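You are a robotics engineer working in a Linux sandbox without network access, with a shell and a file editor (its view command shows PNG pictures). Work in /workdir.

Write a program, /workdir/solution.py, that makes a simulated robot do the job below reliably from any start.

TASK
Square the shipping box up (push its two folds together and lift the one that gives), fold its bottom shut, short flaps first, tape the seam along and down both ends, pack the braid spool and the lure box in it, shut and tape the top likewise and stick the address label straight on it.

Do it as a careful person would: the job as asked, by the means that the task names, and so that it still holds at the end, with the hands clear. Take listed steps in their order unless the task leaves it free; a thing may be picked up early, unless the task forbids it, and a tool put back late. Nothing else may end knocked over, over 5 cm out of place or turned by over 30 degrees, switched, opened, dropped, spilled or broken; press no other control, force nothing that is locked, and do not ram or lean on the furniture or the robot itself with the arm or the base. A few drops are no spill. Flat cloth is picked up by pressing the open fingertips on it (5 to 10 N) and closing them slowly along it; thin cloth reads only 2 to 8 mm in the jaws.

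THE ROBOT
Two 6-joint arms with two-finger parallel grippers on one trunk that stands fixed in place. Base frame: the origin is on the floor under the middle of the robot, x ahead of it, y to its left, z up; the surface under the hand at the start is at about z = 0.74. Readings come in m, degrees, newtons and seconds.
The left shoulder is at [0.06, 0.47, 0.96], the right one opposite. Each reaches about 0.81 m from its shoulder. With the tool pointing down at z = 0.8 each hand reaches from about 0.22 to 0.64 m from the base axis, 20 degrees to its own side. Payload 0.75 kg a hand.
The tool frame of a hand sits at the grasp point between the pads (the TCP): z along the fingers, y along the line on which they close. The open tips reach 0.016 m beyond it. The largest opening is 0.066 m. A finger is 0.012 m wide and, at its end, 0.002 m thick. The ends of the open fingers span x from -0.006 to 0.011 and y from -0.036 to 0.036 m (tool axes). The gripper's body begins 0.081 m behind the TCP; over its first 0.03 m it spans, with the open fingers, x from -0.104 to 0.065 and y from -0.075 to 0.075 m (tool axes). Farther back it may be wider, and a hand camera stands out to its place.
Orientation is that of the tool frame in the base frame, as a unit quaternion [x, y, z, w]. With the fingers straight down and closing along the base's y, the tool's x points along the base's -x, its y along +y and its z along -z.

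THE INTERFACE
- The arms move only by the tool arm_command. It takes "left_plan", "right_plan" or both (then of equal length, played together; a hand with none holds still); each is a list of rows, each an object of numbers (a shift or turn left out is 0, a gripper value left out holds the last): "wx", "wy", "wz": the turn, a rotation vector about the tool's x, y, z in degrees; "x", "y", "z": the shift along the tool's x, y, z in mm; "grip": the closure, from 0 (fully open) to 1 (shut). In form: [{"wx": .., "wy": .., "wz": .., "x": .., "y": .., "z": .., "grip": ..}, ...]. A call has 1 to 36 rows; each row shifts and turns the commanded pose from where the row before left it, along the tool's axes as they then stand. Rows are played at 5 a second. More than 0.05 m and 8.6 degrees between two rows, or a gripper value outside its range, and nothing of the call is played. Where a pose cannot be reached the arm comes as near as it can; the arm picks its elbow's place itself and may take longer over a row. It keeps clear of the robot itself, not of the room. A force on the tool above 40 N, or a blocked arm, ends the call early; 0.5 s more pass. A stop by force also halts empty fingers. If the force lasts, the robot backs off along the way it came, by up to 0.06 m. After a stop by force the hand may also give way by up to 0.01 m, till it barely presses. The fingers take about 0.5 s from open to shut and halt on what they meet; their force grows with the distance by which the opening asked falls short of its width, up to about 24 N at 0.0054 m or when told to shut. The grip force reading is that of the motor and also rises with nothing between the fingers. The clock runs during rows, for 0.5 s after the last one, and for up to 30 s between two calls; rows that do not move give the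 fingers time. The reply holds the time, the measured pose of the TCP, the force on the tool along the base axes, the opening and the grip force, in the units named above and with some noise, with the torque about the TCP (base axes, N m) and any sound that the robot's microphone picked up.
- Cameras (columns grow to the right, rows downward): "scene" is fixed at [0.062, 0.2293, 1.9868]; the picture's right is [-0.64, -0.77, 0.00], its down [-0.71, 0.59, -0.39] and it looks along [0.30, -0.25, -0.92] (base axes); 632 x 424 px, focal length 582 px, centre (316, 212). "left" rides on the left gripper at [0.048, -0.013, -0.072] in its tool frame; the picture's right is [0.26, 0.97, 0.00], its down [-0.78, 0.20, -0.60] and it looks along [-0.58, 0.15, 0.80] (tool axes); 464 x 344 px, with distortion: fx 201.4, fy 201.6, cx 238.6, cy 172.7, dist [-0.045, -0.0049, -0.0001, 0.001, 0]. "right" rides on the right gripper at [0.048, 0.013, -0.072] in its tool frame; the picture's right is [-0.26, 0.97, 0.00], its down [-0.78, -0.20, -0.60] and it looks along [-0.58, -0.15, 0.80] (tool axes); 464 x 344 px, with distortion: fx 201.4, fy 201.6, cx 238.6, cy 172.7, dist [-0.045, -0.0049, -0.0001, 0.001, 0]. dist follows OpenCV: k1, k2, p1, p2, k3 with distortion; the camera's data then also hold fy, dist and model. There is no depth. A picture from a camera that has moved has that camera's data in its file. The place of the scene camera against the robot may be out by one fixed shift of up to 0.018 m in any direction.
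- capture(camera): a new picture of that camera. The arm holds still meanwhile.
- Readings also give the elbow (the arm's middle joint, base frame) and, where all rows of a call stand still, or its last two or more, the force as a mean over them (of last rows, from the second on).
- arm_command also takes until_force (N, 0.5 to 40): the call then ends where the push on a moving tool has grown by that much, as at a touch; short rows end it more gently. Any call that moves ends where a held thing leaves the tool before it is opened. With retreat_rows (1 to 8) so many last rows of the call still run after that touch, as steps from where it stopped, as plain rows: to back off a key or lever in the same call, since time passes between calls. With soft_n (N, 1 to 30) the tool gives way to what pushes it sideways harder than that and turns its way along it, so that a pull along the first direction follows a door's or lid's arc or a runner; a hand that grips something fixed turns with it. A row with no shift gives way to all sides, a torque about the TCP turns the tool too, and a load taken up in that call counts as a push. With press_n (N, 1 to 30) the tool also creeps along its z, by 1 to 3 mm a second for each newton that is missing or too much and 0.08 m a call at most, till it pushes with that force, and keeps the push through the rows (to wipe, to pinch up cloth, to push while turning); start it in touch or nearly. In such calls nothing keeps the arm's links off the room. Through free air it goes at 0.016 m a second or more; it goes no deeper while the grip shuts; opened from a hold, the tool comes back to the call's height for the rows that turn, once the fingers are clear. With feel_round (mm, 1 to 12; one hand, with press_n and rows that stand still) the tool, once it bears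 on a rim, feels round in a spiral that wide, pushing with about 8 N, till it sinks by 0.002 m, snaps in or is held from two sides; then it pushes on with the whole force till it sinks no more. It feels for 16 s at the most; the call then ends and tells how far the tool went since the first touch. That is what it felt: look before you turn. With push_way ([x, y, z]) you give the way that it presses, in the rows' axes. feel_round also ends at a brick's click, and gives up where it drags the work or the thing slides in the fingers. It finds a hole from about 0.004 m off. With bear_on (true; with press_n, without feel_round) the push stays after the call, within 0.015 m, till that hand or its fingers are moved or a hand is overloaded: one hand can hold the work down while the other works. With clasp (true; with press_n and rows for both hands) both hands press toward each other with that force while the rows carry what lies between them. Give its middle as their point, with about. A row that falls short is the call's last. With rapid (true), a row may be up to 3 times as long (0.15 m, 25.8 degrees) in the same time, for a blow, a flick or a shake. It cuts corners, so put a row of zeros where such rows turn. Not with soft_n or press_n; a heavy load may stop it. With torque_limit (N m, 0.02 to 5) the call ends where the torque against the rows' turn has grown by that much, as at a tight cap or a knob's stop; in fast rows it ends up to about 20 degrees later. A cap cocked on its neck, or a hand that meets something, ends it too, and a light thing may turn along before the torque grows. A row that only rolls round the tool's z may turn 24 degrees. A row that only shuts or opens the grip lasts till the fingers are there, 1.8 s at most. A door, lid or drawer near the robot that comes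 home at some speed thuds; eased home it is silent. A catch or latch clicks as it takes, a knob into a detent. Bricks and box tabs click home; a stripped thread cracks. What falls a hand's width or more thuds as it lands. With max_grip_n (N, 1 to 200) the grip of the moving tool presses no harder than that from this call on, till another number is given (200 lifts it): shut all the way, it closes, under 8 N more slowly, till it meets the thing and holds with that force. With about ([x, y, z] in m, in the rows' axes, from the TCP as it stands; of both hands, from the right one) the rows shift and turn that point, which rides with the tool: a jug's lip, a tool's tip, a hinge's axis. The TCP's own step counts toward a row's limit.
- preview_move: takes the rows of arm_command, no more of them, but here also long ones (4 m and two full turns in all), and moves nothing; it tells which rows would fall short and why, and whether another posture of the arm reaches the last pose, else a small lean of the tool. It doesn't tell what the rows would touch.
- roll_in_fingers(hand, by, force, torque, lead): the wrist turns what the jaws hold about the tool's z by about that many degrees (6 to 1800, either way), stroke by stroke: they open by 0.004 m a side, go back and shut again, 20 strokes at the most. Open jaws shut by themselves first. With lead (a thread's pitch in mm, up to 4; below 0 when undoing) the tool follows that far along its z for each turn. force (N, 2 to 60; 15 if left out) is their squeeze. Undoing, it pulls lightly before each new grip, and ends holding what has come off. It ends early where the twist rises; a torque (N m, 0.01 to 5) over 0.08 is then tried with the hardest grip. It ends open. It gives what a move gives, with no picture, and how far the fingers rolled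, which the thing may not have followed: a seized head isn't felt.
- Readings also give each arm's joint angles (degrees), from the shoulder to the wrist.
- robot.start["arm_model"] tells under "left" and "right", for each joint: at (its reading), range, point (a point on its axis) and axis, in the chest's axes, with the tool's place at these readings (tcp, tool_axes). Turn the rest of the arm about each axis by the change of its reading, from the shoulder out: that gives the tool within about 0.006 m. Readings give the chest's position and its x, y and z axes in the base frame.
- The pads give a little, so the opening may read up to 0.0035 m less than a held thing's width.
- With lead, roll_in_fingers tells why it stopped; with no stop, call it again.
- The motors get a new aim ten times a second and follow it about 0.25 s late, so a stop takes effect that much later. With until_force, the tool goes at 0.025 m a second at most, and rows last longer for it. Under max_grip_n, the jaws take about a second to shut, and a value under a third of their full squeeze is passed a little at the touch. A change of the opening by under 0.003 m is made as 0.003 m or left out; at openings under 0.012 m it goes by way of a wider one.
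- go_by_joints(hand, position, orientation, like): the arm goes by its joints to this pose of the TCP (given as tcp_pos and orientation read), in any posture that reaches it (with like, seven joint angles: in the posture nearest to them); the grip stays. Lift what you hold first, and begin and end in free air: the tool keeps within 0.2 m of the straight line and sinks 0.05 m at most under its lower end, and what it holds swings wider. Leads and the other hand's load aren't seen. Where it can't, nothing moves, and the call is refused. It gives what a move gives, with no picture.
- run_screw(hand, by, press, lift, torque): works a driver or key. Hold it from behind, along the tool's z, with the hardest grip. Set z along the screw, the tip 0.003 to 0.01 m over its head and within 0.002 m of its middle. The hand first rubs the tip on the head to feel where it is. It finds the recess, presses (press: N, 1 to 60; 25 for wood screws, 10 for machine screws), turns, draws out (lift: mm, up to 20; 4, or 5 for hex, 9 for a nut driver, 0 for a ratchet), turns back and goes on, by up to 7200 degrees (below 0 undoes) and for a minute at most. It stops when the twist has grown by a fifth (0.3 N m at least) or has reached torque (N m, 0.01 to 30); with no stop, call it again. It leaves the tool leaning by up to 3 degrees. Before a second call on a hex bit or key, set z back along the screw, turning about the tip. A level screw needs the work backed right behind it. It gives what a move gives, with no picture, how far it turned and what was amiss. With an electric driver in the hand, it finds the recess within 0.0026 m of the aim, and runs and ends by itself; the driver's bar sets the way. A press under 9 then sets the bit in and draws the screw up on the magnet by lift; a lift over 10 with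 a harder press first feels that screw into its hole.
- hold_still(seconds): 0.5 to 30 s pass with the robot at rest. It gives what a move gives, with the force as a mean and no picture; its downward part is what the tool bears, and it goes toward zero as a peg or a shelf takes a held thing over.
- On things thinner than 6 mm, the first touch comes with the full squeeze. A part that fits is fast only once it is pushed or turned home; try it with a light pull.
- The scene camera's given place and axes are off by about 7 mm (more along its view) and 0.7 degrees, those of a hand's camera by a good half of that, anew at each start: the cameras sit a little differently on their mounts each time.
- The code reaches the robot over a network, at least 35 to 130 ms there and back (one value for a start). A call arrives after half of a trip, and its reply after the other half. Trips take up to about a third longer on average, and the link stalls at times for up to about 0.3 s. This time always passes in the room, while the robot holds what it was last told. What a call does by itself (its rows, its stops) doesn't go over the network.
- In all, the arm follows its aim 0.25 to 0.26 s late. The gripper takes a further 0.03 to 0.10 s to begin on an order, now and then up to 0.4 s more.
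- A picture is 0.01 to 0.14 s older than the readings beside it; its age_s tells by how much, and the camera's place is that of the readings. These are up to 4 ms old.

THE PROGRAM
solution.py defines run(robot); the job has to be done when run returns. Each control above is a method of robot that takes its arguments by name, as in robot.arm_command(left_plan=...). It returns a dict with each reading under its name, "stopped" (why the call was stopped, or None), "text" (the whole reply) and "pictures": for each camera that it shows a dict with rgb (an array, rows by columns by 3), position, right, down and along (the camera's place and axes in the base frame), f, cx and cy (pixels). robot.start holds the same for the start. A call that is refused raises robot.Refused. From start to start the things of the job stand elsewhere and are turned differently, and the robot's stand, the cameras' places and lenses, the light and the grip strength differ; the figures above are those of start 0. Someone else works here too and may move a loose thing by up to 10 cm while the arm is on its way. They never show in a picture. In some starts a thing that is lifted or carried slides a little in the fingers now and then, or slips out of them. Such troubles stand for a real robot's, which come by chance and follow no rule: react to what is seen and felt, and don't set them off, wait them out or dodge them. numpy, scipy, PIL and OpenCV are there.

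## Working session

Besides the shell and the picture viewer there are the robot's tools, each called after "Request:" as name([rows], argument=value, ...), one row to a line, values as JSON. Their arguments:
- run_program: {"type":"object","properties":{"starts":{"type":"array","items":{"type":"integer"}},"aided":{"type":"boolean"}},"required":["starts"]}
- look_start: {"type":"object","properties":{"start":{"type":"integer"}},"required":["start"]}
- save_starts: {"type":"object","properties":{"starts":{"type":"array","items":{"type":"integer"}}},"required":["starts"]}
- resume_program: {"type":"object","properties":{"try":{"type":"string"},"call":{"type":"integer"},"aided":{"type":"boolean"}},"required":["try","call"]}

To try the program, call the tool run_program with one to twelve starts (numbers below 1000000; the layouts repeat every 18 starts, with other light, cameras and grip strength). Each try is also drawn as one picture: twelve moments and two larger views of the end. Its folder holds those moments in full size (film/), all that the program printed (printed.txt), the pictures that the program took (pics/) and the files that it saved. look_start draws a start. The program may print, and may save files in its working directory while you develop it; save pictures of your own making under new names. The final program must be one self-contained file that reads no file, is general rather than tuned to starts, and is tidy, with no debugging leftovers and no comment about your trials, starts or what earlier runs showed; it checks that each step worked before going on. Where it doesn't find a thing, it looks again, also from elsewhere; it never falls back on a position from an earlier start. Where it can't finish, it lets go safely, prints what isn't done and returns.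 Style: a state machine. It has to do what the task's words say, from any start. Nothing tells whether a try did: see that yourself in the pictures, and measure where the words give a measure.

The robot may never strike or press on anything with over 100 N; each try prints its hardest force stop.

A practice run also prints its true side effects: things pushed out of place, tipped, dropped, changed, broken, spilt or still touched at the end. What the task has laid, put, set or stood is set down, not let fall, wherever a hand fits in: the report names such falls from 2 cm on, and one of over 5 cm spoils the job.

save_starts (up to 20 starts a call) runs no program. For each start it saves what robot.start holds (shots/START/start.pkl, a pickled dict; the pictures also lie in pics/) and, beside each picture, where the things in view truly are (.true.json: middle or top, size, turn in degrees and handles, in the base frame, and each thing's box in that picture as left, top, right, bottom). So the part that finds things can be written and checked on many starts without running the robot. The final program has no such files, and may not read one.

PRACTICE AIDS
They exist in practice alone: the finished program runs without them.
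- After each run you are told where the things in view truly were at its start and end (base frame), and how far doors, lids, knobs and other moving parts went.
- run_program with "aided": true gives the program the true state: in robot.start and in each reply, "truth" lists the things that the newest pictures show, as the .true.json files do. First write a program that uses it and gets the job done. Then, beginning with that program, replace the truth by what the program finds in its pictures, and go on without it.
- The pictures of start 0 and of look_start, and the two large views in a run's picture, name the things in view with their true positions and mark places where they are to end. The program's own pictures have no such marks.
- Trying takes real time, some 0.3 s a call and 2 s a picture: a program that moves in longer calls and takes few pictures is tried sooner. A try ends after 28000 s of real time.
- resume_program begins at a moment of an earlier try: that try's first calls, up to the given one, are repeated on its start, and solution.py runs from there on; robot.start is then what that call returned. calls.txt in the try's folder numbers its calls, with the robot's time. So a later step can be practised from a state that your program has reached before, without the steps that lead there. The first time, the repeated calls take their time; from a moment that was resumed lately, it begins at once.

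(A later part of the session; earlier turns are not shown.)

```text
truly, at the start (base frame, m): braid spool middle [0.383, 0.111, 0.76], turned -95.0 degrees; shipping box inside top [0.355, -0.14, 0.828], turned -90.0 degrees; lure box middle [0.283, 0.071, 0.757], turned 96.0 degrees; address label middle [0.52, 0.09, 0.815], turned -90.0 degrees; shipping box left bottom flap middle [0.31, -0.105, 0.749], turned to 0.0 degrees (shut 90.0, open 0.0); shipping box front bottom flap middle [0.306, -0.14, 0.742], turned to 0.0 degrees (shut 90.0, open 0.0); shipping box left wall middle [0.4, -0.105, 0.749], turned to 2.0 degrees (shut 90.0, open 0.0); shipping box back bottom flap middle [0.306, -0.31, 0.752], turned to 0.0 degrees (shut 90.0, open 0.0); shipping box left top flap middle [0.49, -0.105, 0.749], turned to 0.0 degrees (shut 90.0, open 0.0); shipping box back wall middle [0.4, -0.31, 0.752], turned to 178.0 degrees (shut 90.0, open 0.0); shipping box front top flap middle [0.494, -0.14, 0.742], turned to 0.0 degrees (shut 90.0, open 0.0); shipping box back top flap middle [0.494, -0.31, 0.752], turned to 0.0 degrees (shut 90.0, open 0.0); label feeder middle [0.546, 0.09, 0.777], turned -90.0 degrees; leaflet middle [0.734, -0.225, 0.873], turned -90.0 degrees
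truly, at the end (base frame, m): shipping box middle [0.436, -0.034, 0.876], turned 143.0 degrees; braid spool middle [0.383, 0.111, 0.76], turned -95.0 degrees; shipping box inside top [0.384, -0.103, 0.921], turned 143.0 degrees; lure box middle [0.279, 0.08, 0.757], turned 94.0 degrees; address label middle [0.52, 0.09, 0.815], turned -90.0 degrees; shipping box right bottom flap middle [0.289, -0.031, 0.966], turned to 0.0 degrees (shut 90.0, open 0.0); shipping box front bottom flap middle [0.437, -0.033, 0.97], turned to -0.9 degrees (shut 90.0, open 0.0); shipping box back bottom flap middle [0.335, -0.176, 0.97], turned to -1.1 degrees (shut 90.0, open 0.0); shipping box right wall middle [0.289, -0.031, 0.876], turned to 91.9 degrees (shut 90.0, open 0.0); shipping box left bottom flap middle [0.482, -0.179, 0.966], turned to 0.0 degrees (shut 90.0, open 0.0); shipping box back wall middle [0.335, -0.175, 0.876], turned to 88.1 degrees (shut 90.0, open 0.0); shipping box left wall middle [0.483, -0.179, 0.876], turned to 91.9 degrees (shut 90.0, open 0.0); shipping box right top flap middle [0.29, -0.031, 0.787], turned to 0.8 degrees (shut 90.0, open 0.0); shipping box front top flap middle [0.436, -0.035, 0.783], turned to 1.4 degrees (shut 90.0, open 0.0); shipping box back top flap middle [0.335, -0.176, 0.783], turned to -0.9 degrees (shut 90.0, open 0.0); label feeder middle [0.546, 0.09, 0.777], turned -90.0 degrees
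truly, parts that move: shipping box left bottom flap turns from 90 (shut) to 0 (open) degrees: 0 at the start, 0 to 0 on the way, 0 at the end; shipping box front bottom flap turns from 90 (shut) to 0 (open) degrees: 0 at the start, -10.3 to 0.1 on the way, -0.9 at the end; shipping box left wall turns from 90 (shut) to 0 (open) degrees: 2 at the start, 2 to 135 on the way, 91.9 at the end; shipping box back bottom flap turns from 90 (shut) to 0 (open) degrees: 0 at the start, -9.3 to 0 on the way, -1.1 at the end; shipping box left top flap turns from 90 (shut) to 0 (open) degrees: 0 at the start, -1.1 to 0 on the way, -1.1 at the end; shipping box back wall turns from 90 (shut) to 0 (open) degrees: 178 at the start, 45 to 178 on the way, 88.1 at the end; shipping box front top flap turns from 90 (shut) to 0 (open) degrees: 0 at the start, 0 to 2.5 on the way, 1.4 at the end; shipping box back top flap turns from 90 (shut) to 0 (open) degrees: 0 at the start, -1.5 to 0 on the way, -0.9 at the end
Not done: fold the bottom shut, tape the bottom, pack the box, fold the top shut, tape the top, stick the label on

start 4: the program ran to its end; ended at 343 s after 164 calls; force stops 0; side effects: none; picture: runs/109_start4/film.png
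truly, at the start (base frame, m): shipping box middle [0.45, -0.09, 0.742], turned -90.0 degrees; braid spool middle [0.41, 0.085, 0.76], turned -173.0 degrees; shipping box inside top [0.405, -0.09, 0.828], turned -90.0 degrees; lure box middle [0.389, 0.234, 0.757], turned -20.0 degrees; address label middle [0.57, 0.14, 0.815], turned -90.0 degrees; shipping box front bottom flap middle [0.356, -0.09, 0.742], turned to 0.0 degrees (shut 90.0, open 0.0); shipping box left bottom flap middle [0.36, -0.055, 0.749], turned to 0.0 degrees (shut 90.0, open 0.0); shipping box back bottom flap middle [0.356, -0.26, 0.752], turned to 0.0 degrees (shut 90.0, open 0.0); shipping box left wall middle [0.45, -0.055, 0.749], turned to 2.0 degrees (shut 90.0, open 0.0); shipping box back wall middle [0.45, -0.26, 0.752], turned to 178.0 degrees (shut 90.0, open 0.0); label feeder middle [0.596, 0.14, 0.777], turned -90.0 degrees; shipping box left top flap middle [0.54, -0.055, 0.749], turned to 0.0 degrees (shut 90.0, open 0.0); shipping box front top flap middle [0.544, -0.09, 0.742], turned to 0.0 degrees (shut 90.0, open 0.0); shipping box back top flap middle [0.544, -0.26, 0.752], turned to 0.0 degrees (shut 90.0, open 0.0); black crank grip middle [0.48, 0.485, 0.766], turned -90.0 degrees; gold cap nut middle [0.55, 0.5, 0.757], turned -90.0 degrees
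truly, at the end (base frame, m): shipping box middle [0.453, -0.036, 0.876], turned 142.0 degrees; braid spool middle [0.408, 0.109, 0.76], turned -170.0 degrees; shipping box inside top [0.4, -0.104, 0.921], turned 142.0 degrees; lure box middle [0.389, 0.234, 0.757], turned -20.0 degrees; address label middle [0.57, 0.14, 0.815], turned -90.0 degrees; shipping box right bottom flap middle [0.303, -0.028, 0.966], turned to -0.0 degrees (shut 90.0, open 0.0); shipping box front bottom flap middle [0.454, -0.036, 0.97], turned to -0.6 degrees (shut 90.0, open 0.0); shipping box back bottom flap middle [0.343, -0.171, 0.97], turned to -1.1 degrees (shut 90.0, open 0.0); shipping box right wall middle [0.303, -0.028, 0.876], turned to 88.9 degrees (shut 90.0, open 0.0); shipping box left bottom flap middle [0.494, -0.179, 0.966], turned to 0.2 degrees (shut 90.0, open 0.0); shipping box back wall middle [0.343, -0.17, 0.876], turned to 91.1 degrees (shut 90.0, open 0.0); shipping box right top flap middle [0.303, -0.028, 0.787], turned to 0.9 degrees (shut 90.0, open 0.0); shipping box left wall middle [0.494, -0.179, 0.876], turned to 88.9 degrees (shut 90.0, open 0.0); shipping box front top flap middle [0.453, -0.036, 0.783], turned to 0.5 degrees (shut 90.0, open 0.0); shipping box back top flap middle [0.343, -0.17, 0.783], turned to -0.0 degrees (shut 90.0, open 0.0); shipping box left top flap middle [0.494, -0.179, 0.787], turned to -0.7 degrees (shut 90.0, open 0.0)
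truly, parts that move: shipping box front bottom flap turns from 90 (shut) to 0 (open) degrees: 0 at the start, -11.9 to 0.4 on the way, -0.6 at the end; shipping box left bottom flap turns from 90 (shut) to 0 (open) degrees: 0 at the start, 0 to 0.3 on the way, 0.2 at the end; shipping box back bottom flap turns from 90 (shut) to 0 (open) degrees: 0 at the start, -11.9 to 0 on the way, -1.1 at the end; shipping box left wall turns from 90 (shut) to 0 (open) degrees: 2 at the start, 2 to 135 on the way, 88.9 at the end; shipping box back wall turns from 90 (shut) to 0 (open) degrees: 178 at the start, 45 to 178 on the way, 91.1 at the end; shipping box left top flap turns from 90 (shut) to 0 (open) degrees: 0 at the start, -0.7 to 0 on the way, -0.7 at the end; shipping box front top flap turns from 90 (shut) to 0 (open) degrees: 0 at the start, 0 to 2.4 on the way, 0.5 at the end; shipping box back top flap turns from 90 (shut) to 0 (open) degrees: 0 at the start, -0.1 to 0 on the way, -0 at the end
Not done: fold the bottom shut, tape the bottom, pack the box, fold the top shut, tape the top, stick the label on

start 5: the program ran to its end; ended at 590 s after 297 calls; force stops 2, the hardest at 43 N; side effects: none; picture: runs/109_start5/film.png
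truly, at the start (base frame, m): shipping box middle [0.385, -0.166, 0.742], turned -77.0 degrees; braid spool middle [0.399, 0.04, 0.76], turned 93.0 degrees; shipping box inside top [0.341, -0.176, 0.828], turned -77.0 degrees; lure box middle [0.338, 0.146, 0.757], turned -33.0 degrees; address label middle [0.56, 0.111, 0.815], turned -92.0 degrees; shipping box left bottom flap middle [0.289, -0.152, 0.749], turned to 0.0 degrees (shut 90.0, open 0.0); shipping box front bottom flap middle [0.293, -0.187, 0.742], turned to 0.0 degrees (shut 90.0, open 0.0); shipping box left wall middle [0.377, -0.132, 0.749], turned to 2.0 degrees (shut 90.0, open 0.0); shipping box back bottom flap middle [0.331, -0.353, 0.752], turned to 0.0 degrees (shut 90.0, open 0.0); shipping box left top flap middle [0.464, -0.112, 0.749], turned to 0.0 degrees (shut 90.0, open 0.0); shipping box front top flap middle [0.476, -0.145, 0.742], turned to 0.0 degrees (shut 90.0, open 0.0); shipping box back wall middle [0.423, -0.332, 0.752], turned to 178.0 degrees (shut 90.0, open 0.0); shipping box back top flap middle [0.514, -0.311, 0.752], turned to 0.0 degrees (shut 90.0, open 0.0); label feeder middle [0.586, 0.11, 0.777], turned -92.0 degrees
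truly, at the end (base frame, m): shipping box middle [0.441, -0.034, 0.876], turned 142.0 degrees; braid spool middle [0.394, 0.07, 0.76], turned 91.0 degrees; shipping box inside top [0.387, -0.102, 0.921], turned 142.0 degrees; lure box middle [0.336, 0.15, 0.757], turned -32.0 degrees; address label middle [0.56, 0.111, 0.815], turned -92.0 degrees; shipping box right bottom flap middle [0.293, -0.028, 0.966], turned to 0.2 degrees (shut 90.0, open 0.0); shipping box front bottom flap middle [0.441, -0.034, 0.97], turned to -0.8 degrees (shut 90.0, open 0.0); shipping box back bottom flap middle [0.336, -0.174, 0.97], turned to -1.4 degrees (shut 90.0, open 0.0); shipping box right wall middle [0.293, -0.029, 0.876], turned to 91.6 degrees (shut 90.0, open 0.0); shipping box left bottom flap middle [0.484, -0.18, 0.966], turned to -0.2 degrees (shut 90.0, open 0.0); shipping box back wall middle [0.337, -0.174, 0.876], turned to 88.4 degrees (shut 90.0, open 0.0); shipping box left wall middle [0.484, -0.179, 0.876], turned to 91.6 degrees (shut 90.0, open 0.0); shipping box right top flap middle [0.294, -0.029, 0.787], turned to 0.7 degrees (shut 90.0, open 0.0); shipping box front top flap middle [0.44, -0.035, 0.783], turned to 1.2 degrees (shut 90.0, open 0.0); shipping box back top flap middle [0.336, -0.174, 0.783], turned to -1.0 degrees (shut 90.0, open 0.0); shipping box left top flap middle [0.485, -0.18, 0.787], turned to -1.3 degrees (shut 90.0, open 0.0)
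truly, parts that move: shipping box left bottom flap turns from 90 (shut) to 0 (open) degrees: 0 at the start, -0.3 to 0.1 on the way, -0.2 at the end; shipping box front bottom flap turns from 90 (shut) to 0 (open) degrees: 0 at the start, -10.6 to 1 on the way, -0.8 at the end; shipping box left wall turns from 90 (shut) to 0 (open) degrees: 2 at the start, 2 to 135 on the way, 91.6 at the end; shipping box back bottom flap turns from 90 (shut) to 0 (open) degrees: 0 at the start, -10.7 to 0.1 on the way, -1.4 at the end; shipping box left top flap turns from 90 (shut) to 0 (open) degrees: 0 at the start, -1.4 to 0.3 on the way, -1.3 at the end; shipping box front top flap turns from 90 (shut) to 0 (open) degrees: 0 at the start, 0 to 2.7 on the way, 1.2 at the end; shipping box back wall turns from 90 (shut) to 0 (open) degrees: 178 at the start, 45 to 178 on the way, 88.4 at the end; shipping box back top flap turns from 90 (shut) to 0 (open) degrees: 0 at the start, -1.1 to 0 on the way, -1 at the end
Trouble in push_folds: stopped in row 6 (right hand): the force on the tool passed its limit at 43 N (the readings are from after the stop); the commanded pose is now the measured one
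Trouble in place_blank: stopped in row 7 (left hand): the force on the tool passed its limit at 40 N (the readings are from after the stop); the commanded pose is now the measured one
Not done: fold the bottom shut, tape the bottom, pack the box, fold the top shut, tape the top, stick the label on

start 6: the program ran to its end; ended at 306 s after 136 calls; force stops 0; side effects: none; picture: runs/109_start6/film.png
truly, at the start (base frame, m): shipping box middle [0.329, -0.102, 0.742], turned -75.0 degrees; braid spool middle [0.303, 0.188, 0.76], turned 84.0 degrees; shipping box inside top [0.286, -0.114, 0.828], turned -75.0 degrees; lure box middle [0.405, 0.12, 0.757], turned -109.0 degrees; address label middle [0.552, 0.164, 0.815], turned -93.0 degrees; label feeder middle [0.578, 0.163, 0.777], turned -93.0 degrees; shipping box left top flap middle [0.407, -0.045, 0.749], turned to 0.0 degrees (shut 90.0, open 0.0); shipping box left wall middle [0.32, -0.069, 0.749], turned to 2.0 degrees (shut 90.0, open 0.0); shipping box front top flap middle [0.42, -0.078, 0.742], turned to 0.0 degrees (shut 90.0, open 0.0); shipping box left bottom flap middle [0.233, -0.092, 0.749], turned to 0.0 degrees (shut 90.0, open 0.0); shipping box front bottom flap middle [0.239, -0.127, 0.742], turned to 0.0 degrees (shut 90.0, open 0.0); shipping box back bottom flap middle [0.283, -0.291, 0.752], turned to 0.0 degrees (shut 90.0, open 0.0); shipping box back wall middle [0.374, -0.266, 0.752], turned to 178.0 degrees (shut 90.0, open 0.0); black crank grip middle [0.43, 0.485, 0.766], turned -90.0 degrees; shipping box back top flap middle [0.464, -0.242, 0.752], turned to 0.0 degrees (shut 90.0, open 0.0); gold cap nut middle [0.5, 0.5, 0.757], turned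 -90.0 degrees
truly, at the end (base frame, m): shipping box middle [0.449, -0.042, 0.876], turned 140.0 degrees; shipping box inside top [0.393, -0.109, 0.921], turned 140.0 degrees; lure box middle [0.405, 0.125, 0.757], turned -110.0 degrees; address label middle [0.552, 0.164, 0.815], turned -93.0 degrees; shipping box right bottom flap middle [0.3, -0.031, 0.966], turned to -0.0 degrees (shut 90.0, open 0.0); shipping box front bottom flap middle [0.449, -0.042, 0.97], turned to -0.4 degrees (shut 90.0, open 0.0); shipping box back bottom flap middle [0.337, -0.178, 0.97], turned to -2.5 degrees (shut 90.0, open 0.0); shipping box right wall middle [0.3, -0.032, 0.876], turned to 90.3 degrees (shut 90.0, open 0.0); shipping box left bottom flap middle [0.487, -0.187, 0.966], turned to 0.0 degrees (shut 90.0, open 0.0); shipping box back wall middle [0.338, -0.176, 0.876], turned to 89.7 degrees (shut 90.0, open 0.0); shipping box right top flap middle [0.3, -0.032, 0.787], turned to 0.7 degrees (shut 90.0, open 0.0); shipping box left wall middle [0.487, -0.187, 0.876], turned to 90.3 degrees (shut 90.0, open 0.0); shipping box front top flap middle [0.448, -0.043, 0.783], turned to 1.2 degrees (shut 90.0, open 0.0); shipping box back top flap middle [0.338, -0.177, 0.783], turned to -0.6 degrees (shut 90.0, open 0.0); shipping box left top flap middle [0.488, -0.188, 0.787], turned to -1.3 degrees (shut 90.0, open 0.0); label feeder middle [0.578, 0.163, 0.777], turned -93.0 degrees
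truly, parts that move: shipping box left top flap turns from 90 (shut) to 0 (open) degrees: 0 at the start, -1.4 to 0 on the way, -1.3 at the end; shipping box left wall turns from 90 (shut) to 0 (open) degrees: 2 at the start, 2 to 135 on the way, 90.3 at the end; shipping box front top flap turns from 90 (shut) to 0 (open) degrees: 0 at the start, 0 to 3.2 on the way, 1.2 at the end; shipping box left bottom flap turns from 90 (shut) to 0 (open) degrees: 0 at the start, 0 to 0 on the way, 0 at the end; shipping box front bottom flap turns from 90 (shut) to 0 (open) degrees: 0 at the start, -11.4 to 0.4 on the way, -0.4 at the end; shipping box back bottom flap turns from 90 (shut) to 0 (open) degrees: 0 at the start, -11.3 to 0.1 on the way, -2.5 at the end; shipping box back wall turns from 90 (shut) to 0 (open) degrees: 178 at the start, 45 to 178 on the way, 89.7 at the end; shipping box back top flap turns from 90 (shut) to 0 (open) degrees: 0 at the start, -1 to 0.1 on the way, -0.6 at the end
Not done: fold the bottom shut, tape the bottom, pack the box, fold the top shut, tape the top, stick the label on

start 8: the program ran to its end; ended at 300 s after 137 calls; force stops 0; side effects: none; picture: runs/109_start8/film.png
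truly, at the start (base frame, m): shipping box middle [0.45, -0.14, 0.742], turned -90.0 degrees; braid spool middle [0.464, 0.036, 0.76], turned 100.0 degrees; shipping box inside top [0.405, -0.14, 0.828], turned -90.0 degrees; lure box middle [0.363, 0.125, 0.757], turned -11.0 degrees; address label middle [0.57, 0.09, 0.815], turned -90.0 degrees; shipping box back bottom flap middle [0.356, -0.31, 0.752], turned to 0.0 degrees (shut 90.0, open 0.0); shipping box back wall middle [0.45, -0.31, 0.752], turned to 178.0 degrees (shut 90.0, open 0.0); shipping box right bottom flap middle [0.36, -0.345, 0.745], turned to -0.0 degrees (shut 90.0, open 0.0); shipping box front bottom flap middle [0.356, -0.14, 0.742], turned to 0.0 degrees (shut 90.0, open 0.0); shipping box right wall middle [0.45, -0.345, 0.745], turned to 2.0 degrees (shut 90.0, open 0.0); shipping box left bottom flap middle [0.36, -0.105, 0.749], turned to 0.0 degrees (shut 90.0, open 0.0); shipping box left wall middle [0.45, -0.105, 0.749], turned to 2.0 degrees (shut 90.0, open 0.0); label feeder middle [0.596, 0.09, 0.777], turned -90.0 degrees; shipping box back top flap middle [0.544, -0.31, 0.752], turned to 0.0 degrees (shut 90.0, open 0.0); shipping box right top flap middle [0.54, -0.345, 0.745], turned to -0.0 degrees (shut 90.0, open 0.0); shipping box front top flap middle [0.544, -0.14, 0.742], turned to 0.0 degrees (shut 90.0, open 0.0)
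truly, at the end (base frame, m): shipping box middle [0.445, -0.038, 0.876], turned 143.0 degrees; braid spool middle [0.47, 0.038, 0.76], turned 99.0 degrees; shipping box inside top [0.392, -0.107, 0.921], turned 143.0 degrees; lure box middle [0.363, 0.125, 0.757], turned -11.0 degrees; address label middle [0.57, 0.09, 0.815], turned -90.0 degrees; shipping box right bottom flap middle [0.295, -0.032, 0.966], turned to -0.0 degrees (shut 90.0, open 0.0); shipping box back bottom flap middle [0.336, -0.178, 0.97], turned to -4.6 degrees (shut 90.0, open 0.0); shipping box front bottom flap middle [0.445, -0.038, 0.97], turned to -0.5 degrees (shut 90.0, open 0.0); shipping box right wall middle [0.295, -0.032, 0.876], turned to 89.3 degrees (shut 90.0, open 0.0); shipping box left bottom flap middle [0.488, -0.181, 0.966], turned to 0.0 degrees (shut 90.0, open 0.0); shipping box back wall middle [0.338, -0.175, 0.876], turned to 90.7 degrees (shut 90.0, open 0.0); shipping box right top flap middle [0.296, -0.033, 0.787], turned to 0.9 degrees (shut 90.0, open 0.0); shipping box left wall middle [0.488, -0.181, 0.876], turned to 89.3 degrees (shut 90.0, open 0.0); shipping box front top flap middle [0.445, -0.039, 0.783], turned to 1.5 degrees (shut 90.0, open 0.0); shipping box back top flap middle [0.338, -0.175, 0.783], turned to -0.6 degrees (shut 90.0, open 0.0); shipping box left top flap middle [0.489, -0.181, 0.787], turned to -1.0 degrees (shut 90.0, open 0.0)
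truly, parts that move: shipping box back bottom flap turns from 90 (shut) to 0 (open) degrees: 0 at the start, -14.9 to 0 on the way, -4.6 at the end; shipping box back wall turns from 90 (shut) to 0 (open) degrees: 178 at the start, 45 to 178 on the way, 90.7 at the end; shipping box right bottom flap turns from 90 (shut) to 0 (open) degrees: -0 at the start, -0 to -0 on the way, -0 at the end; shipping box front bottom flap turns from 90 (shut) to 0 (open) degrees: 0 at the start, -10.7 to 0.4 on the way, -0.5 at the end; shipping box right wall turns from 90 (shut) to 0 (open) degrees: 2 at the start, 2 to 135 on the way, 89.3 at the end; shipping box left bottom flap turns from 90 (shut) to 0 (open) degrees: 0 at the start, 0 to 0 on the way, 0 at the end; shipping box left wall turns from 90 (shut) to 0 (open) degrees: 2 at the start, 2 to 135 on the way, 89.3 at the end; shipping box back top flap turns from 90 (shut) to 0 (open) degrees: 0 at the start, -0.6 to 0 on the way, -0.6 at the end
Not done: fold the bottom shut, tape the bottom, pack the box, fold the top shut, tape the top, stick the label on

start 9: the program ran to its end; ended at 301 s after 138 calls; force stops 0; side effects: none; picture: runs/109_start9/film.png
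truly, at the start (base frame, m): shipping box middle [0.342, -0.052, 0.742], turned -74.0 degrees; braid spool middle [0.404, 0.209, 0.76], turned 34.0 degrees; shipping box inside top [0.299, -0.065, 0.828], turned -74.0 degrees; lure box middle [0.3, 0.275, 0.757], turned 68.0 degrees; address label middle [0.563, 0.175, 0.815], turned -92.0 degrees; shipping box left wall middle [0.332, -0.019, 0.749], turned to 2.0 degrees (shut 90.0, open 0.0); shipping box left top flap middle [0.418, 0.006, 0.749], turned to 0.0 degrees (shut 90.0, open 0.0); shipping box left bottom flap middle [0.246, -0.044, 0.749], turned to 0.0 degrees (shut 90.0, open 0.0); shipping box front top flap middle [0.432, -0.026, 0.742], turned to 0.0 degrees (shut 90.0, open 0.0); shipping box front bottom flap middle [0.252, -0.078, 0.742], turned to 0.0 degrees (shut 90.0, open 0.0); shipping box back wall middle [0.389, -0.216, 0.752], turned to 178.0 degrees (shut 90.0, open 0.0); label feeder middle [0.589, 0.174, 0.777], turned -92.0 degrees; shipping box back top flap middle [0.479, -0.19, 0.752], turned to 0.0 degrees (shut 90.0, open 0.0); shipping box back bottom flap middle [0.299, -0.242, 0.752], turned to 0.0 degrees (shut 90.0, open 0.0); black crank grip middle [0.43, 0.535, 0.766], turned -90.0 degrees; red tape gun middle [0.417, -0.408, 0.769], turned 4.0 degrees
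truly, at the end (base frame, m): shipping box middle [0.451, -0.04, 0.876], turned 142.0 degrees; braid spool middle [0.404, 0.209, 0.76], turned 34.0 degrees; shipping box inside top [0.398, -0.108, 0.921], turned 142.0 degrees; lure box middle [0.3, 0.275, 0.757], turned 68.0 degrees; address label middle [0.563, 0.175, 0.815], turned -92.0 degrees; shipping box right bottom flap middle [0.302, -0.034, 0.966], turned to -0.0 degrees (shut 90.0, open 0.0); shipping box front bottom flap middle [0.451, -0.039, 0.97], turned to -0.8 degrees (shut 90.0, open 0.0); shipping box back bottom flap middle [0.344, -0.178, 0.97], turned to -1.3 degrees (shut 90.0, open 0.0); shipping box right wall middle [0.301, -0.034, 0.876], turned to 90.1 degrees (shut 90.0, open 0.0); shipping box left bottom flap middle [0.494, -0.183, 0.966], turned to 0.0 degrees (shut 90.0, open 0.0); shipping box back wall middle [0.345, -0.177, 0.876], turned to 89.9 degrees (shut 90.0, open 0.0); shipping box right top flap middle [0.302, -0.034, 0.787], turned to 0.8 degrees (shut 90.0, open 0.0); shipping box left wall middle [0.494, -0.183, 0.876], turned to 90.1 degrees (shut 90.0, open 0.0); shipping box front top flap middle [0.45, -0.04, 0.783], turned to 1.0 degrees (shut 90.0, open 0.0); shipping box back top flap middle [0.345, -0.178, 0.783], turned to -0.9 degrees (shut 90.0, open 0.0); shipping box left top flap middle [0.495, -0.184, 0.787], turned to -1.3 degrees (shut 90.0, open 0.0)
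truly, parts that move: shipping box left wall turns from 90 (shut) to 0 (open) degrees: 2 at the start, 2 to 134.8 on the way, 90.1 at the end; shipping box left top flap turns from 90 (shut) to 0 (open) degrees: 0 at the start, -1.3 to 0 on the way, -1.3 at the end; shipping box left bottom flap turns from 90 (shut) to 0 (open) degrees: 0 at the start, 0 to 0 on the way, 0 at the end; shipping box front top flap turns from 90 (shut) to 0 (open) degrees: 0 at the start, 0 to 2.7 on the way, 1 at the end; shipping box front bottom flap turns from 90 (shut) to 0 (open) degrees: 0 at the start, -11.1 to 0.9 on the way, -0.8 at the end; shipping box back wall turns from 90 (shut) to 0 (open) degrees: 178 at the start, 45.2 to 178 on the way, 89.9 at the end; shipping box back top flap turns from 90 (shut) to 0 (open) degrees: 0 at the start, -1.8 to 0 on the way, -0.9 at the end; shipping box back bottom flap turns from 90 (shut) to 0 (open) degrees: 0 at the start, -10.4 to 0 on the way, -1.3 at the end
Not done: fold the bottom shut, tape the bottom, pack the box, fold the top shut, tape the top, stick the label on

start 11: the program ran to its end; ended at 733 s after 378 calls; force stops 1, the hardest at 46 N; side effects: none; picture: runs/109_start11/film.png
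truly, at the start (base frame, m): braid spool middle [0.493, 0.155, 0.76], turned 89.0 degrees; shipping box inside top [0.405, -0.14, 0.828], turned -90.0 degrees; lure box middle [0.323, 0.164, 0.757], turned -91.0 degrees; address label middle [0.57, 0.09, 0.815], turned -90.0 degrees; shipping box left bottom flap middle [0.36, -0.105, 0.749], turned to 0.0 degrees (shut 90.0, open 0.0); shipping box front bottom flap middle [0.356, -0.14, 0.742], turned to 0.0 degrees (shut 90.0, open 0.0); shipping box left wall middle [0.45, -0.105, 0.749], turned to 2.0 degrees (shut 90.0, open 0.0); shipping box back bottom flap middle [0.356, -0.31, 0.752], turned to 0.0 degrees (shut 90.0, open 0.0); shipping box back wall middle [0.45, -0.31, 0.752], turned to 178.0 degrees (shut 90.0, open 0.0); shipping box left top flap middle [0.54, -0.105, 0.749], turned to 0.0 degrees (shut 90.0, open 0.0); shipping box front top flap middle [0.544, -0.14, 0.742], turned to 0.0 degrees (shut 90.0, open 0.0); label feeder middle [0.596, 0.09, 0.777], turned -90.0 degrees; shipping box back top flap middle [0.544, -0.31, 0.752], turned to 0.0 degrees (shut 90.0, open 0.0)
truly, at the end (base frame, m): shipping box middle [0.412, -0.243, 0.742], turned -93.0 degrees; braid spool middle [0.493, 0.155, 0.76], turned 89.0 degrees; shipping box inside top [0.367, -0.241, 0.828], turned -93.0 degrees; lure box middle [0.323, 0.164, 0.757], turned -91.0 degrees; address label middle [0.57, 0.09, 0.815], turned -90.0 degrees; shipping box back bottom flap middle [0.311, -0.39, 0.823], turned to -0.1 degrees (shut 90.0, open 0.0); shipping box back wall middle [0.405, -0.394, 0.823], turned to 153.1 degrees (shut 90.0, open 0.0); shipping box right bottom flap middle [0.313, -0.435, 0.78],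 turned to 0.1 degrees (shut 90.0, open 0.0); black crank grip middle [0.48, 0.435, 0.766], turned -90.0 degrees; shipping box back top flap middle [0.498, -0.399, 0.823], turned to -0.4 degrees (shut 90.0, open 0.0); flanged drag sleeve middle [0.48, 0.52, 0.759], turned -90.0 degrees; red tape gun middle [0.482, -0.558, 0.769], turned 10.0 degrees; gold cap nut middle [0.55, 0.45, 0.757], turned -90.0 degrees; black drag washer middle [0.55, 0.52, 0.759], turned -90.0 degrees; parts board middle [0.555, 0.535, 0.751], turned -90.0 degrees; crank arm middle [0.623, 0.46, 0.772], turned 180.0 degrees
truly, parts that move: shipping box left bottom flap turns from 90 (shut) to 0 (open) degrees: 0 at the start, -3.3 to 0.2 on the way, -0.7 at the end; shipping box front bottom flap turns from 90 (shut) to 0 (open) degrees: 0 at the start, 0 to 3.7 on the way, 0.8 at the end; shipping box left wall turns from 90 (shut) to 0 (open) degrees: 2 at the start, 2 to 92.7 on the way, 26.9 at the end; shipping box back bottom flap turns from 90 (shut) to 0 (open) degrees: 0 at the start, -0.4 to 0.2 on the way, -0.1 at the end; shipping box back wall turns from 90 (shut) to 0 (open) degrees: 178 at the start, 87.3 to 178 on the way, 153.1 at the end; shipping box left top flap turns from 90 (shut) to 0 (open) degrees: 0 at the start, -0.2 to 0.4 on the way, -0.1 at the end; shipping box front top flap turns from 90 (shut) to 0 (open) degrees: 0 at the start, 0 to 0.4 on the way, 0.3 at the end; shipping box back top flap turns from 90 (shut) to 0 (open) degrees: 0 at the start, -1.5 to 0 on the way, -0.4 at the end
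Trouble in push_folds: stopped in row 6 (right hand): the force on the tool passed its limit at 46 N (the readings are from after the stop); the commanded pose is now the measured one
Trouble in place_blank: the box is not seen
Trouble in place_blank: the box is not seen
Trouble in place_blank: the box is not seen
Not done: square the box up, fold the bottom shut, tape the bottom, pack the box, fold the top shut, tape the top, stick the label on

start 13: the program ran to its end; ended at 312 s after 137 calls; force stops 0; side effects: none; picture: runs/109_start13/film.png
truly, at the start (base frame, m): braid spool middle [0.429, 0.101, 0.76], turned 48.0 degrees; shipping box inside top [0.414, -0.137, 0.828], turned -84.0 degrees; lure box middle [0.316, 0.144, 0.757], turned 75.0 degrees; address label middle [0.55, 0.08, 0.815], turned -87.0 degrees; shipping box left bottom flap middle [0.366, -0.107, 0.749], turned to 0.0 degrees (shut 90.0, open 0.0); shipping box front bottom flap middle [0.365, -0.142, 0.742], turned to 0.0 degrees (shut 90.0, open 0.0); shipping box left wall middle [0.455, -0.097, 0.749], turned to 2.0 degrees (shut 90.0, open 0.0); shipping box back bottom flap middle [0.383, -0.311, 0.752], turned to 0.0 degrees (shut 90.0, open 0.0); shipping box back wall middle [0.476, -0.301, 0.752], turned to 178.0 degrees (shut 90.0, open 0.0); shipping box left top flap middle [0.545, -0.088, 0.749], turned to 0.0 degrees (shut 90.0, open 0.0); shipping box front top flap middle [0.552, -0.123, 0.742], turned to 0.0 degrees (shut 90.0, open 0.0); shipping box back top flap middle [0.569, -0.292, 0.752], turned to 0.0 degrees (shut 90.0, open 0.0); label feeder middle [0.576, 0.081, 0.777], turned -87.0 degrees; leaflet middle [0.75, -0.236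, 0.873], turned -99.0 degrees; red tape gun middle [0.441, -0.52, 0.769], turned 15.0 degrees
truly, at the end (base frame, m): shipping box middle [0.447, -0.038, 0.876], turned 142.0 degrees; braid spool middle [0.429, 0.101, 0.76], turned 48.0 degrees; shipping box inside top [0.394, -0.106, 0.921], turned 142.0 degrees; lure box middle [0.316, 0.144, 0.757], turned 75.0 degrees; address label middle [0.55, 0.08, 0.815], turned -87.0 degrees; shipping box right bottom flap middle [0.298, -0.032, 0.966], turned to -0.0 degrees (shut 90.0, open 0.0); shipping box back bottom flap middle [0.34, -0.177, 0.97], turned to -2.8 degrees (shut 90.0, open 0.0); shipping box front bottom flap middle [0.447, -0.037, 0.97], turned to -0.7 degrees (shut 90.0, open 0.0); shipping box right wall middle [0.297, -0.032, 0.876], turned to 90.2 degrees (shut 90.0, open 0.0); shipping box left bottom flap middle [0.491, -0.181, 0.966], turned to 0.0 degrees (shut 90.0, open 0.0); shipping box back wall middle [0.341, -0.176, 0.876], turned to 89.8 degrees (shut 90.0, open 0.0); shipping box right top flap middle [0.298, -0.033, 0.787], turned to 0.9 degrees (shut 90.0, open 0.0); shipping box left wall middle [0.491, -0.181, 0.876], turned to 90.2 degrees (shut 90.0, open 0.0); shipping box front top flap middle [0.446, -0.038, 0.783], turned to 0.9 degrees (shut 90.0, open 0.0); shipping box back top flap middle [0.342, -0.175, 0.783], turned to 1.6 degrees (shut 90.0, open 0.0); shipping box left top flap middle [0.491, -0.181, 0.787], turned to -0.9 degrees (shut 90.0, open 0.0)
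truly, parts that move: shipping box left bottom flap turns from 90 (shut) to 0 (open) degrees: 0 at the start, 0 to 0 on the way, 0 at the end; shipping box front bottom flap turns from 90 (shut) to 0 (open) degrees: 0 at the start, -11.1 to 0.2 on the way, -0.7 at the end; shipping box left wall turns from 90 (shut) to 0 (open) degrees: 2 at the start, 2 to 135 on the way, 90.2 at the end; shipping box back bottom flap turns from 90 (shut) to 0 (open) degrees: 0 at the start, -13.9 to 0 on the way, -2.8 at the end; shipping box back wall turns from 90 (shut) to 0 (open) degrees: 178 at the start, 45 to 178 on the way, 89.8 at the end; shipping box left top flap turns from 90 (shut) to 0 (open) degrees: 0 at the start, -0.9 to 0 on the way, -0.9 at the end; shipping box front top flap turns from 90 (shut) to 0 (open) degrees: 0 at the start, 0 to 2.4 on the way, 0.9 at the end; shipping box back top flap turns from 90 (shut) to 0 (open) degrees: 0 at the start, -0.2 to 2.7 on the way, 1.6 at the end
Not done: fold the bottom shut, tape the bottom, pack the box, fold the top shut, tape the top, stick the label on

start 16: the program ran to its end; ended at 300 s after 137 calls; force stops 0; side effects: none; picture: runs/109_start16/film.png
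truly, at the start (base frame, m): braid spool middle [0.438, 0.17, 0.76], turned 127.0 degrees; shipping box inside top [0.42, -0.087, 0.828], turned -73.0 degrees; lure box middle [0.329, 0.174, 0.757], turned -110.0 degrees; address label middle [0.553, 0.155, 0.815], turned -93.0 degrees; shipping box left bottom flap middle [0.367, -0.066, 0.749], turned to 0.0 degrees (shut 90.0, open 0.0); shipping box front bottom flap middle [0.373, -0.101, 0.742], turned to 0.0 degrees (shut 90.0, open 0.0); shipping box left wall middle [0.453, -0.04, 0.749], turned to 2.0 degrees (shut 90.0, open 0.0); shipping box back bottom flap middle [0.423, -0.263, 0.752], turned to 0.0 degrees (shut 90.0, open 0.0); shipping box back wall middle [0.513, -0.236, 0.752], turned to 178.0 degrees (shut 90.0, open 0.0); shipping box left top flap middle [0.539, -0.014, 0.749], turned to 0.0 degrees (shut 90.0, open 0.0); shipping box front top flap middle [0.553, -0.046, 0.742], turned to 0.0 degrees (shut 90.0, open 0.0); shipping box back top flap middle [0.602, -0.209, 0.752], turned to 0.0 degrees (shut 90.0, open 0.0); label feeder middle [0.579, 0.153, 0.777], turned -93.0 degrees; red tape gun middle [0.524, -0.423, 0.769], turned 3.0 degrees
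truly, at the end (base frame, m): shipping box middle [0.45, -0.046, 0.876], turned 140.0 degrees; braid spool middle [0.438, 0.17, 0.76], turned 127.0 degrees; shipping box inside top [0.395, -0.112, 0.921], turned 140.0 degrees; lure box middle [0.329, 0.174, 0.757], turned -110.0 degrees; address label middle [0.553, 0.155, 0.815], turned -93.0 degrees; shipping box right bottom flap middle [0.3, -0.033, 0.966], turned to -0.0 degrees (shut 90.0, open 0.0); shipping box back bottom flap middle [0.337, -0.178, 0.97], turned to -1.1 degrees (shut 90.0, open 0.0); shipping box front bottom flap middle [0.451, -0.045, 0.97], turned to -1.4 degrees (shut 90.0, open 0.0); shipping box right wall middle [0.3, -0.034, 0.876], turned to 89.1 degrees (shut 90.0, open 0.0); shipping box left bottom flap middle [0.487, -0.19, 0.966], turned to 0.0 degrees (shut 90.0, open 0.0); shipping box back wall middle [0.337, -0.177, 0.876], turned to 90.9 degrees (shut 90.0, open 0.0); shipping box left wall middle [0.487, -0.19, 0.876], turned to 89.1 degrees (shut 90.0, open 0.0); shipping box right top flap middle [0.301, -0.034, 0.787], turned to 0.9 degrees (shut 90.0, open 0.0); shipping box front top flap middle [0.45, -0.046, 0.783], turned to 0.9 degrees (shut 90.0, open 0.0); shipping box back top flap middle [0.337, -0.178, 0.783], turned to -0.2 degrees (shut 90.0, open 0.0); shipping box left top flap middle [0.487, -0.19, 0.787], turned to -0.0 degrees (shut 90.0, open 0.0)
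truly, parts that move: shipping box left bottom flap turns from 90 (shut) to 0 (open) degrees: 0 at the start, 0 to 0 on the way, 0 at the end; shipping box front bottom flap turns from 90 (shut) to 0 (open) degrees: 0 at the start, -13.1 to 0.7 on the way, -1.4 at the end; shipping box left wall turns from 90 (shut) to 0 (open) degrees: 2 at the start, 2 to 135 on the way, 89.1 at the end; shipping box back bottom flap turns from 90 (shut) to 0 (open) degrees: 0 at the start, -12.4 to 0 on the way, -1.1 at the end; shipping box back wall turns from 90 (shut) to 0 (open) degrees: 178 at the start, 45 to 178 on the way, 90.9 at the end; shipping box left top flap turns from 90 (shut) to 0 (open) degrees: 0 at the start, 0 to 0 on the way, -0 at the end; shipping box front top flap turns from 90 (shut) to 0 (open) degrees: 0 at the start, 0 to 1.4 on the way, 0.9 at the end; shipping box back top flap turns from 90 (shut) to 0 (open) degrees: 0 at the start, -1 to 2.7 on the way, -0.2 at the end
Not done: fold the bottom shut, tape the bottom, pack the box, fold the top shut, tape the top, stick the label on
```

```bash
cd /workdir; dev/S 109 | sed 's/(LIM.-[34]) //g; s/| Not done.*//; s/| Trouble.*//' | cut -c1-700
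```

```text
0: Su0 PlBl44 PuFo68 PlBl77 PuFo86 PlBl95 PuFo117 LiFo126 ChOp155 (LIMl-6) (TROUBLE in check_open) Re160 FiBo163 PlBl168 PuFo191 PlBl200 PuFo209 PlBl218 PuFo240 PlBl249 PuFo258 Re267 Le270 #271 
1: Su0 PlBl44 PuFo68 LiFo76 ChOp105 PiFl110 ChOp116 PiFl120 ChOp126 PiFl130 ChOp136 PiFl140 ChOp146 PiFl150 ChOp156 PiFl160 ChOp166 PiFl170 Re176 Le179 #180 
2: Su0 PlBl44 PuFo66 LiFo74 ChOp103 PiFl108 LiBl112 TaFrFl115 OpBo122 ChSq128 FoShFl132 #132 
3: Su0 PlBl44 PuFo66 LiFo75 ChOp103 (LIMl-9) PiFl108 LiBl112 TaFrFl114 OpBo121 ChSq127 FoShFl131 #131 
4: Su0 PlBl44 (SINGl7) PlBl71 PuFo98 LiFo106 ChOp134 (LIMl-7) PiFl139 LiBl143 TaFrFl147 OpBo154 ChSq160 FoShFl164 #164 
5: Su0 PlBl44 PuFo67 LiFo77 (LIMl-7) (LIMl-6) ChOp101 (LIMl-10) PuFo106 (LIMl-5) (#114stopped in row 6 (right hand): the force on the tool passed its limi) (TROUBLE in push_folds) Re114 PlBl117 PuFo143 LiFo152 (LIMl-7) ChOp181 (LIMl-9) PlBl186 (#197stopped in row 7 (left hand): the force on the tool passed its limit) (TROUBLE in place_blank) Re197 FiBo200 PlBl206 PuFo230 LiFo239 (LIMl-6) (LIMl-5) ChOp268 (LIMl-9) PiFl273 LiBl277 TaFrFl280 OpBo287 ChSq293 FoShFl297 #297 |  N (the readings are from after the stop); the commanded pose is now the measured one Not done: fold the bottom shut, tape the bottom, pack the box, fold the top shut, tape the top, stick the label on
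6: Su0 PlBl44 PuFo69 LiFo79 ChOp108 (LIMl-7) PiFl113 LiBl117 TaFrFl119 OpBo126 ChSq132 FoShFl136 #136 
8: Su0 PlBl44 PuFo68 LiFo78 ChOp107 (LIMl-9) PiFl112 LiBl116 TaFrFl120 OpBo127 ChSq133 FoShFl137 #137 
9: Su0 PlBl44 (SINGl7) PuFo69 LiFo79 ChOp108 PiFl113 LiBl117 TaFrFl121 OpBo128 ChSq134 FoShFl138 #138 
11: Su0 PlBl44 PuFo66 LiFo75 (LIMl-7) ChOp99 (LIMl-10) PuFo104 (LIMl-6) (LIMl-5) (#113stopped in row 6 (right hand): the force on the tool passed its limi) (TROUBLE in push_folds) Re113 PlBl116 (TROUBLE in place_blank) Re140 FiBo143 PlBl148 PuFo157 LiFo166 (LIMl-7) (LIMl-5) ChOp190 (LIMl-11) PuFo195 (LIMl-6) (LIMl-5) (LIMl-7) PlBl205 (LIMl-7) (TROUBLE in place_blank) Re229 FiBo232 PlBl237 PuFo246 LiFo256 (LIMl-7) (LIMl-5) ChOp280 (LIMl-11) PuFo285 (LIMl-6) (LIMl-7) PlBl295 (LIMl-7) (TROUBLE in place_blank) Re319 FiBo322 PlBl327 PuFo336 LiFo345 (LIMl-7) (LIMl-6) ChOp369 (LIMl-10) Re374 Le377 #378 | k: the box is not seen Trouble in place_blank: the box is not seen Not done: square the box up,
13: Su0 PlBl44 PuFo69 LiFo78 ChOp107 (LIMl-7) PiFl112 LiBl116 TaFrFl120 OpBo127 ChSq133 FoShFl137 #137 
16: Su0 PlBl44 PuFo69 LiFo78 ChOp107 PiFl112 LiBl116 TaFrFl120 OpBo127 ChSq133 FoShFl137 #137 
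```

```bash
cd /workdir && dev/P2 109 0 push_folds 45
```

```text
== push_folds
#69|l 442 59 862 e 1 1 -2 F 6 -5 -1  |r 445 -387 867 e 4 1 3 F -1 1 2 
      seen 441 -165 747 yaw 90 c2  ERR -7 -1 0 [-0.1  0.  -0.1] c0
#73|l 443 57 826 e 2 0 2 F 1 -1 3  |r 441 -387 826 e 0 1 2 F 1 1 4 
#74|l 440 58 823 e -1 1 -1 F -2 2 1  |r 441 -387 823 e 0 1 -1 F 1 1 3 
#75|l 444 57 825 e 2 0 1 F -8 7 1 
#76|l 445 49 783 e 3 -8 14 F -1 -3 9  |r 440 -387 769 e 0 1 0 F 1 0 2 
#77|l 444 59 860 e 3 1 -4 F -1 0 -4  |r 441 -388 862 e 1 -1 -2 F -1 0 -4 
== place_blank
#78|l 301 343 1018 e 1 -1 0 F 4 -3 2  || 448 -164 747 yaw 90 c2 
#81|r 470 -572 1028 e 0 -2 -2 F 0 0 -3  || 448 -164 747 yaw 90 c2 
      seen 441 -165 747 yaw 90 c2  ERR -7 -1 -1 [-0.3  0.  -0.1] c0
== push_folds
#87|l 441 56 865 e 0 -2 2 F -7 7 0  |r 441 -387 862 e 0 1 -2 F -0 0 2  || 448 -164 747 yaw 90 c2 
      seen 441 -166 747 yaw 90 c2  ERR -7 -2 0 [-0.1  0.  -0.2] c0
#91|l 442 54 825 e 0 -2 1 F -0 -0 2  |r 439 -387 822 e -1 2 -1 F 2 1 3  || 448 -164 747 yaw 90 c2 
#92|l 441 57 821 e -1 1 -3 F -2 1 1  |r 440 -391 823 e 0 -2 -1 F -6 0 1 
#93|l 442 58 819 e 1 1 -4 F 9 -8 -2  |r 440 -388 823 e 0 1 -1 F 5 1 -3 
#94|l 445 50 782 e 3 -6 14 F -1 -1 10  |r 441 -388 768 e 1 1 0 F 1 -1 2 
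#95|l 444 56 860 e 2 0 -3 F 1 -0 -4  |r 441 -389 864 e 1 0 0 F -0 -1 -3 
== place_blank
#96|l 341 144 1015 e 1 0 -2 F 5 -6 2 
#99|r 471 -381 1030 e 1 -1 0 F 1 0 -4  LIMr -4
      seen 441 -165 747 yaw 90 c2  ERR -7 -1 0 [-0.1  0.  -0.1] c0
#105|l 403 -74 880 e 0 -2 3 F -7 9 1 w0.0 g18 |r 432 -320 904 e 11 -6 18 F 1 0 3 w0.0 g19 LIMr 2
#106|l 403 -74 880 e 0 -2 3 F -6 8 0 w0.0 g18 |r 422 -314 885 e 2 0 -1 F 1 -0 3 w0.0 g19
      seen 441 -164 747 yaw 90 c2  ERR -7 0 0 [-0.1 -0.   0.1] c0
#110|l 402 -72 778 e -1 0 1 F -2 2 3 w0.0 g19 |r 421 -314 786 e 0 0 0 F 1 -0 2 w0.0 g19
#111|l 402 -73 769 e 0 -1 7 F -7 12 15 w0.0 g19 |r 419 -315 772 e -2 -1 2 F -3 -3 15 w0.0 g19 || 448 -165 747 yaw 90 c2 
#112|l 411 -85 770 e -1 -3 7 F -9 12 13 w0.0 g19 |r 429 -322 772 e -1 3 2 F -8 -0 11 w0.0 g19 || 455 -170 747 yaw 91 c2 
#113|l 411 -85 769 e 0 -3 7 F -8 12 15 w0.0 g19 |r 429 -322 772 e -1 2 2 F -7 0 12 w0.0 g19
#114|l 410 -83 858 e -1 -1 -4 F 0 -0 -4 w0.0 g19 |r 433 -325 869 e 3 -1 -2 F 0 0 -5 w0.0 g19
      seen 449 -171 747 yaw 91 c2  ERR -7 -1 0 [-0.1 -0.   0.2] c0
== push_folds
#118|l 444 54 858 e 0 2 -5 F 4 -4 -2  |r 455 -395 864 e 1 -1 0 F -6 0 0 
      seen 448 -173 747 yaw 91 c2  ERR -7 -3 0 [-0.1 -0.  -0.1] c0
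#122|l 446 49 825 e 2 -1 1 F 2 -1 2  |r 454 -394 824 e 1 1 0 F 1 1 3 
#123|l 444 48 823 e 0 -1 0 F 7 -7 -2  |r 453 -394 822 e 0 1 -2 F 6 1 -3 
#124|l 444 51 822 e -1 2 -1 F 3 -4 -2  |r 452 -396 822 e 0 0 -1 F 6 1 -3 
#125|l 443 44 775 e -2 -5 7 F -6 3 8  |r 452 -396 770 e 0 0 1 F -0 1 2 
#126|l 440 42 761 e -4 -8 8 F -1 1 10  |r 452 -396 757 e -1 -1 5 F -4 -0 12  || 455 -171 747 yaw 91 c2 
== lift_fold
#127|l 440 41 761 e -4 -7 7 F -8 7 8  |r 449 -398 761 e -3 -3 -2 F 1 0 -4  || 456 -171 747 yaw 91 c2 
#128|r 457 -394 765 e 4 1 2 F 0 -1 -3 
#129|r 452 -395 762 e -1 0 0 F 6 1 -3 
```

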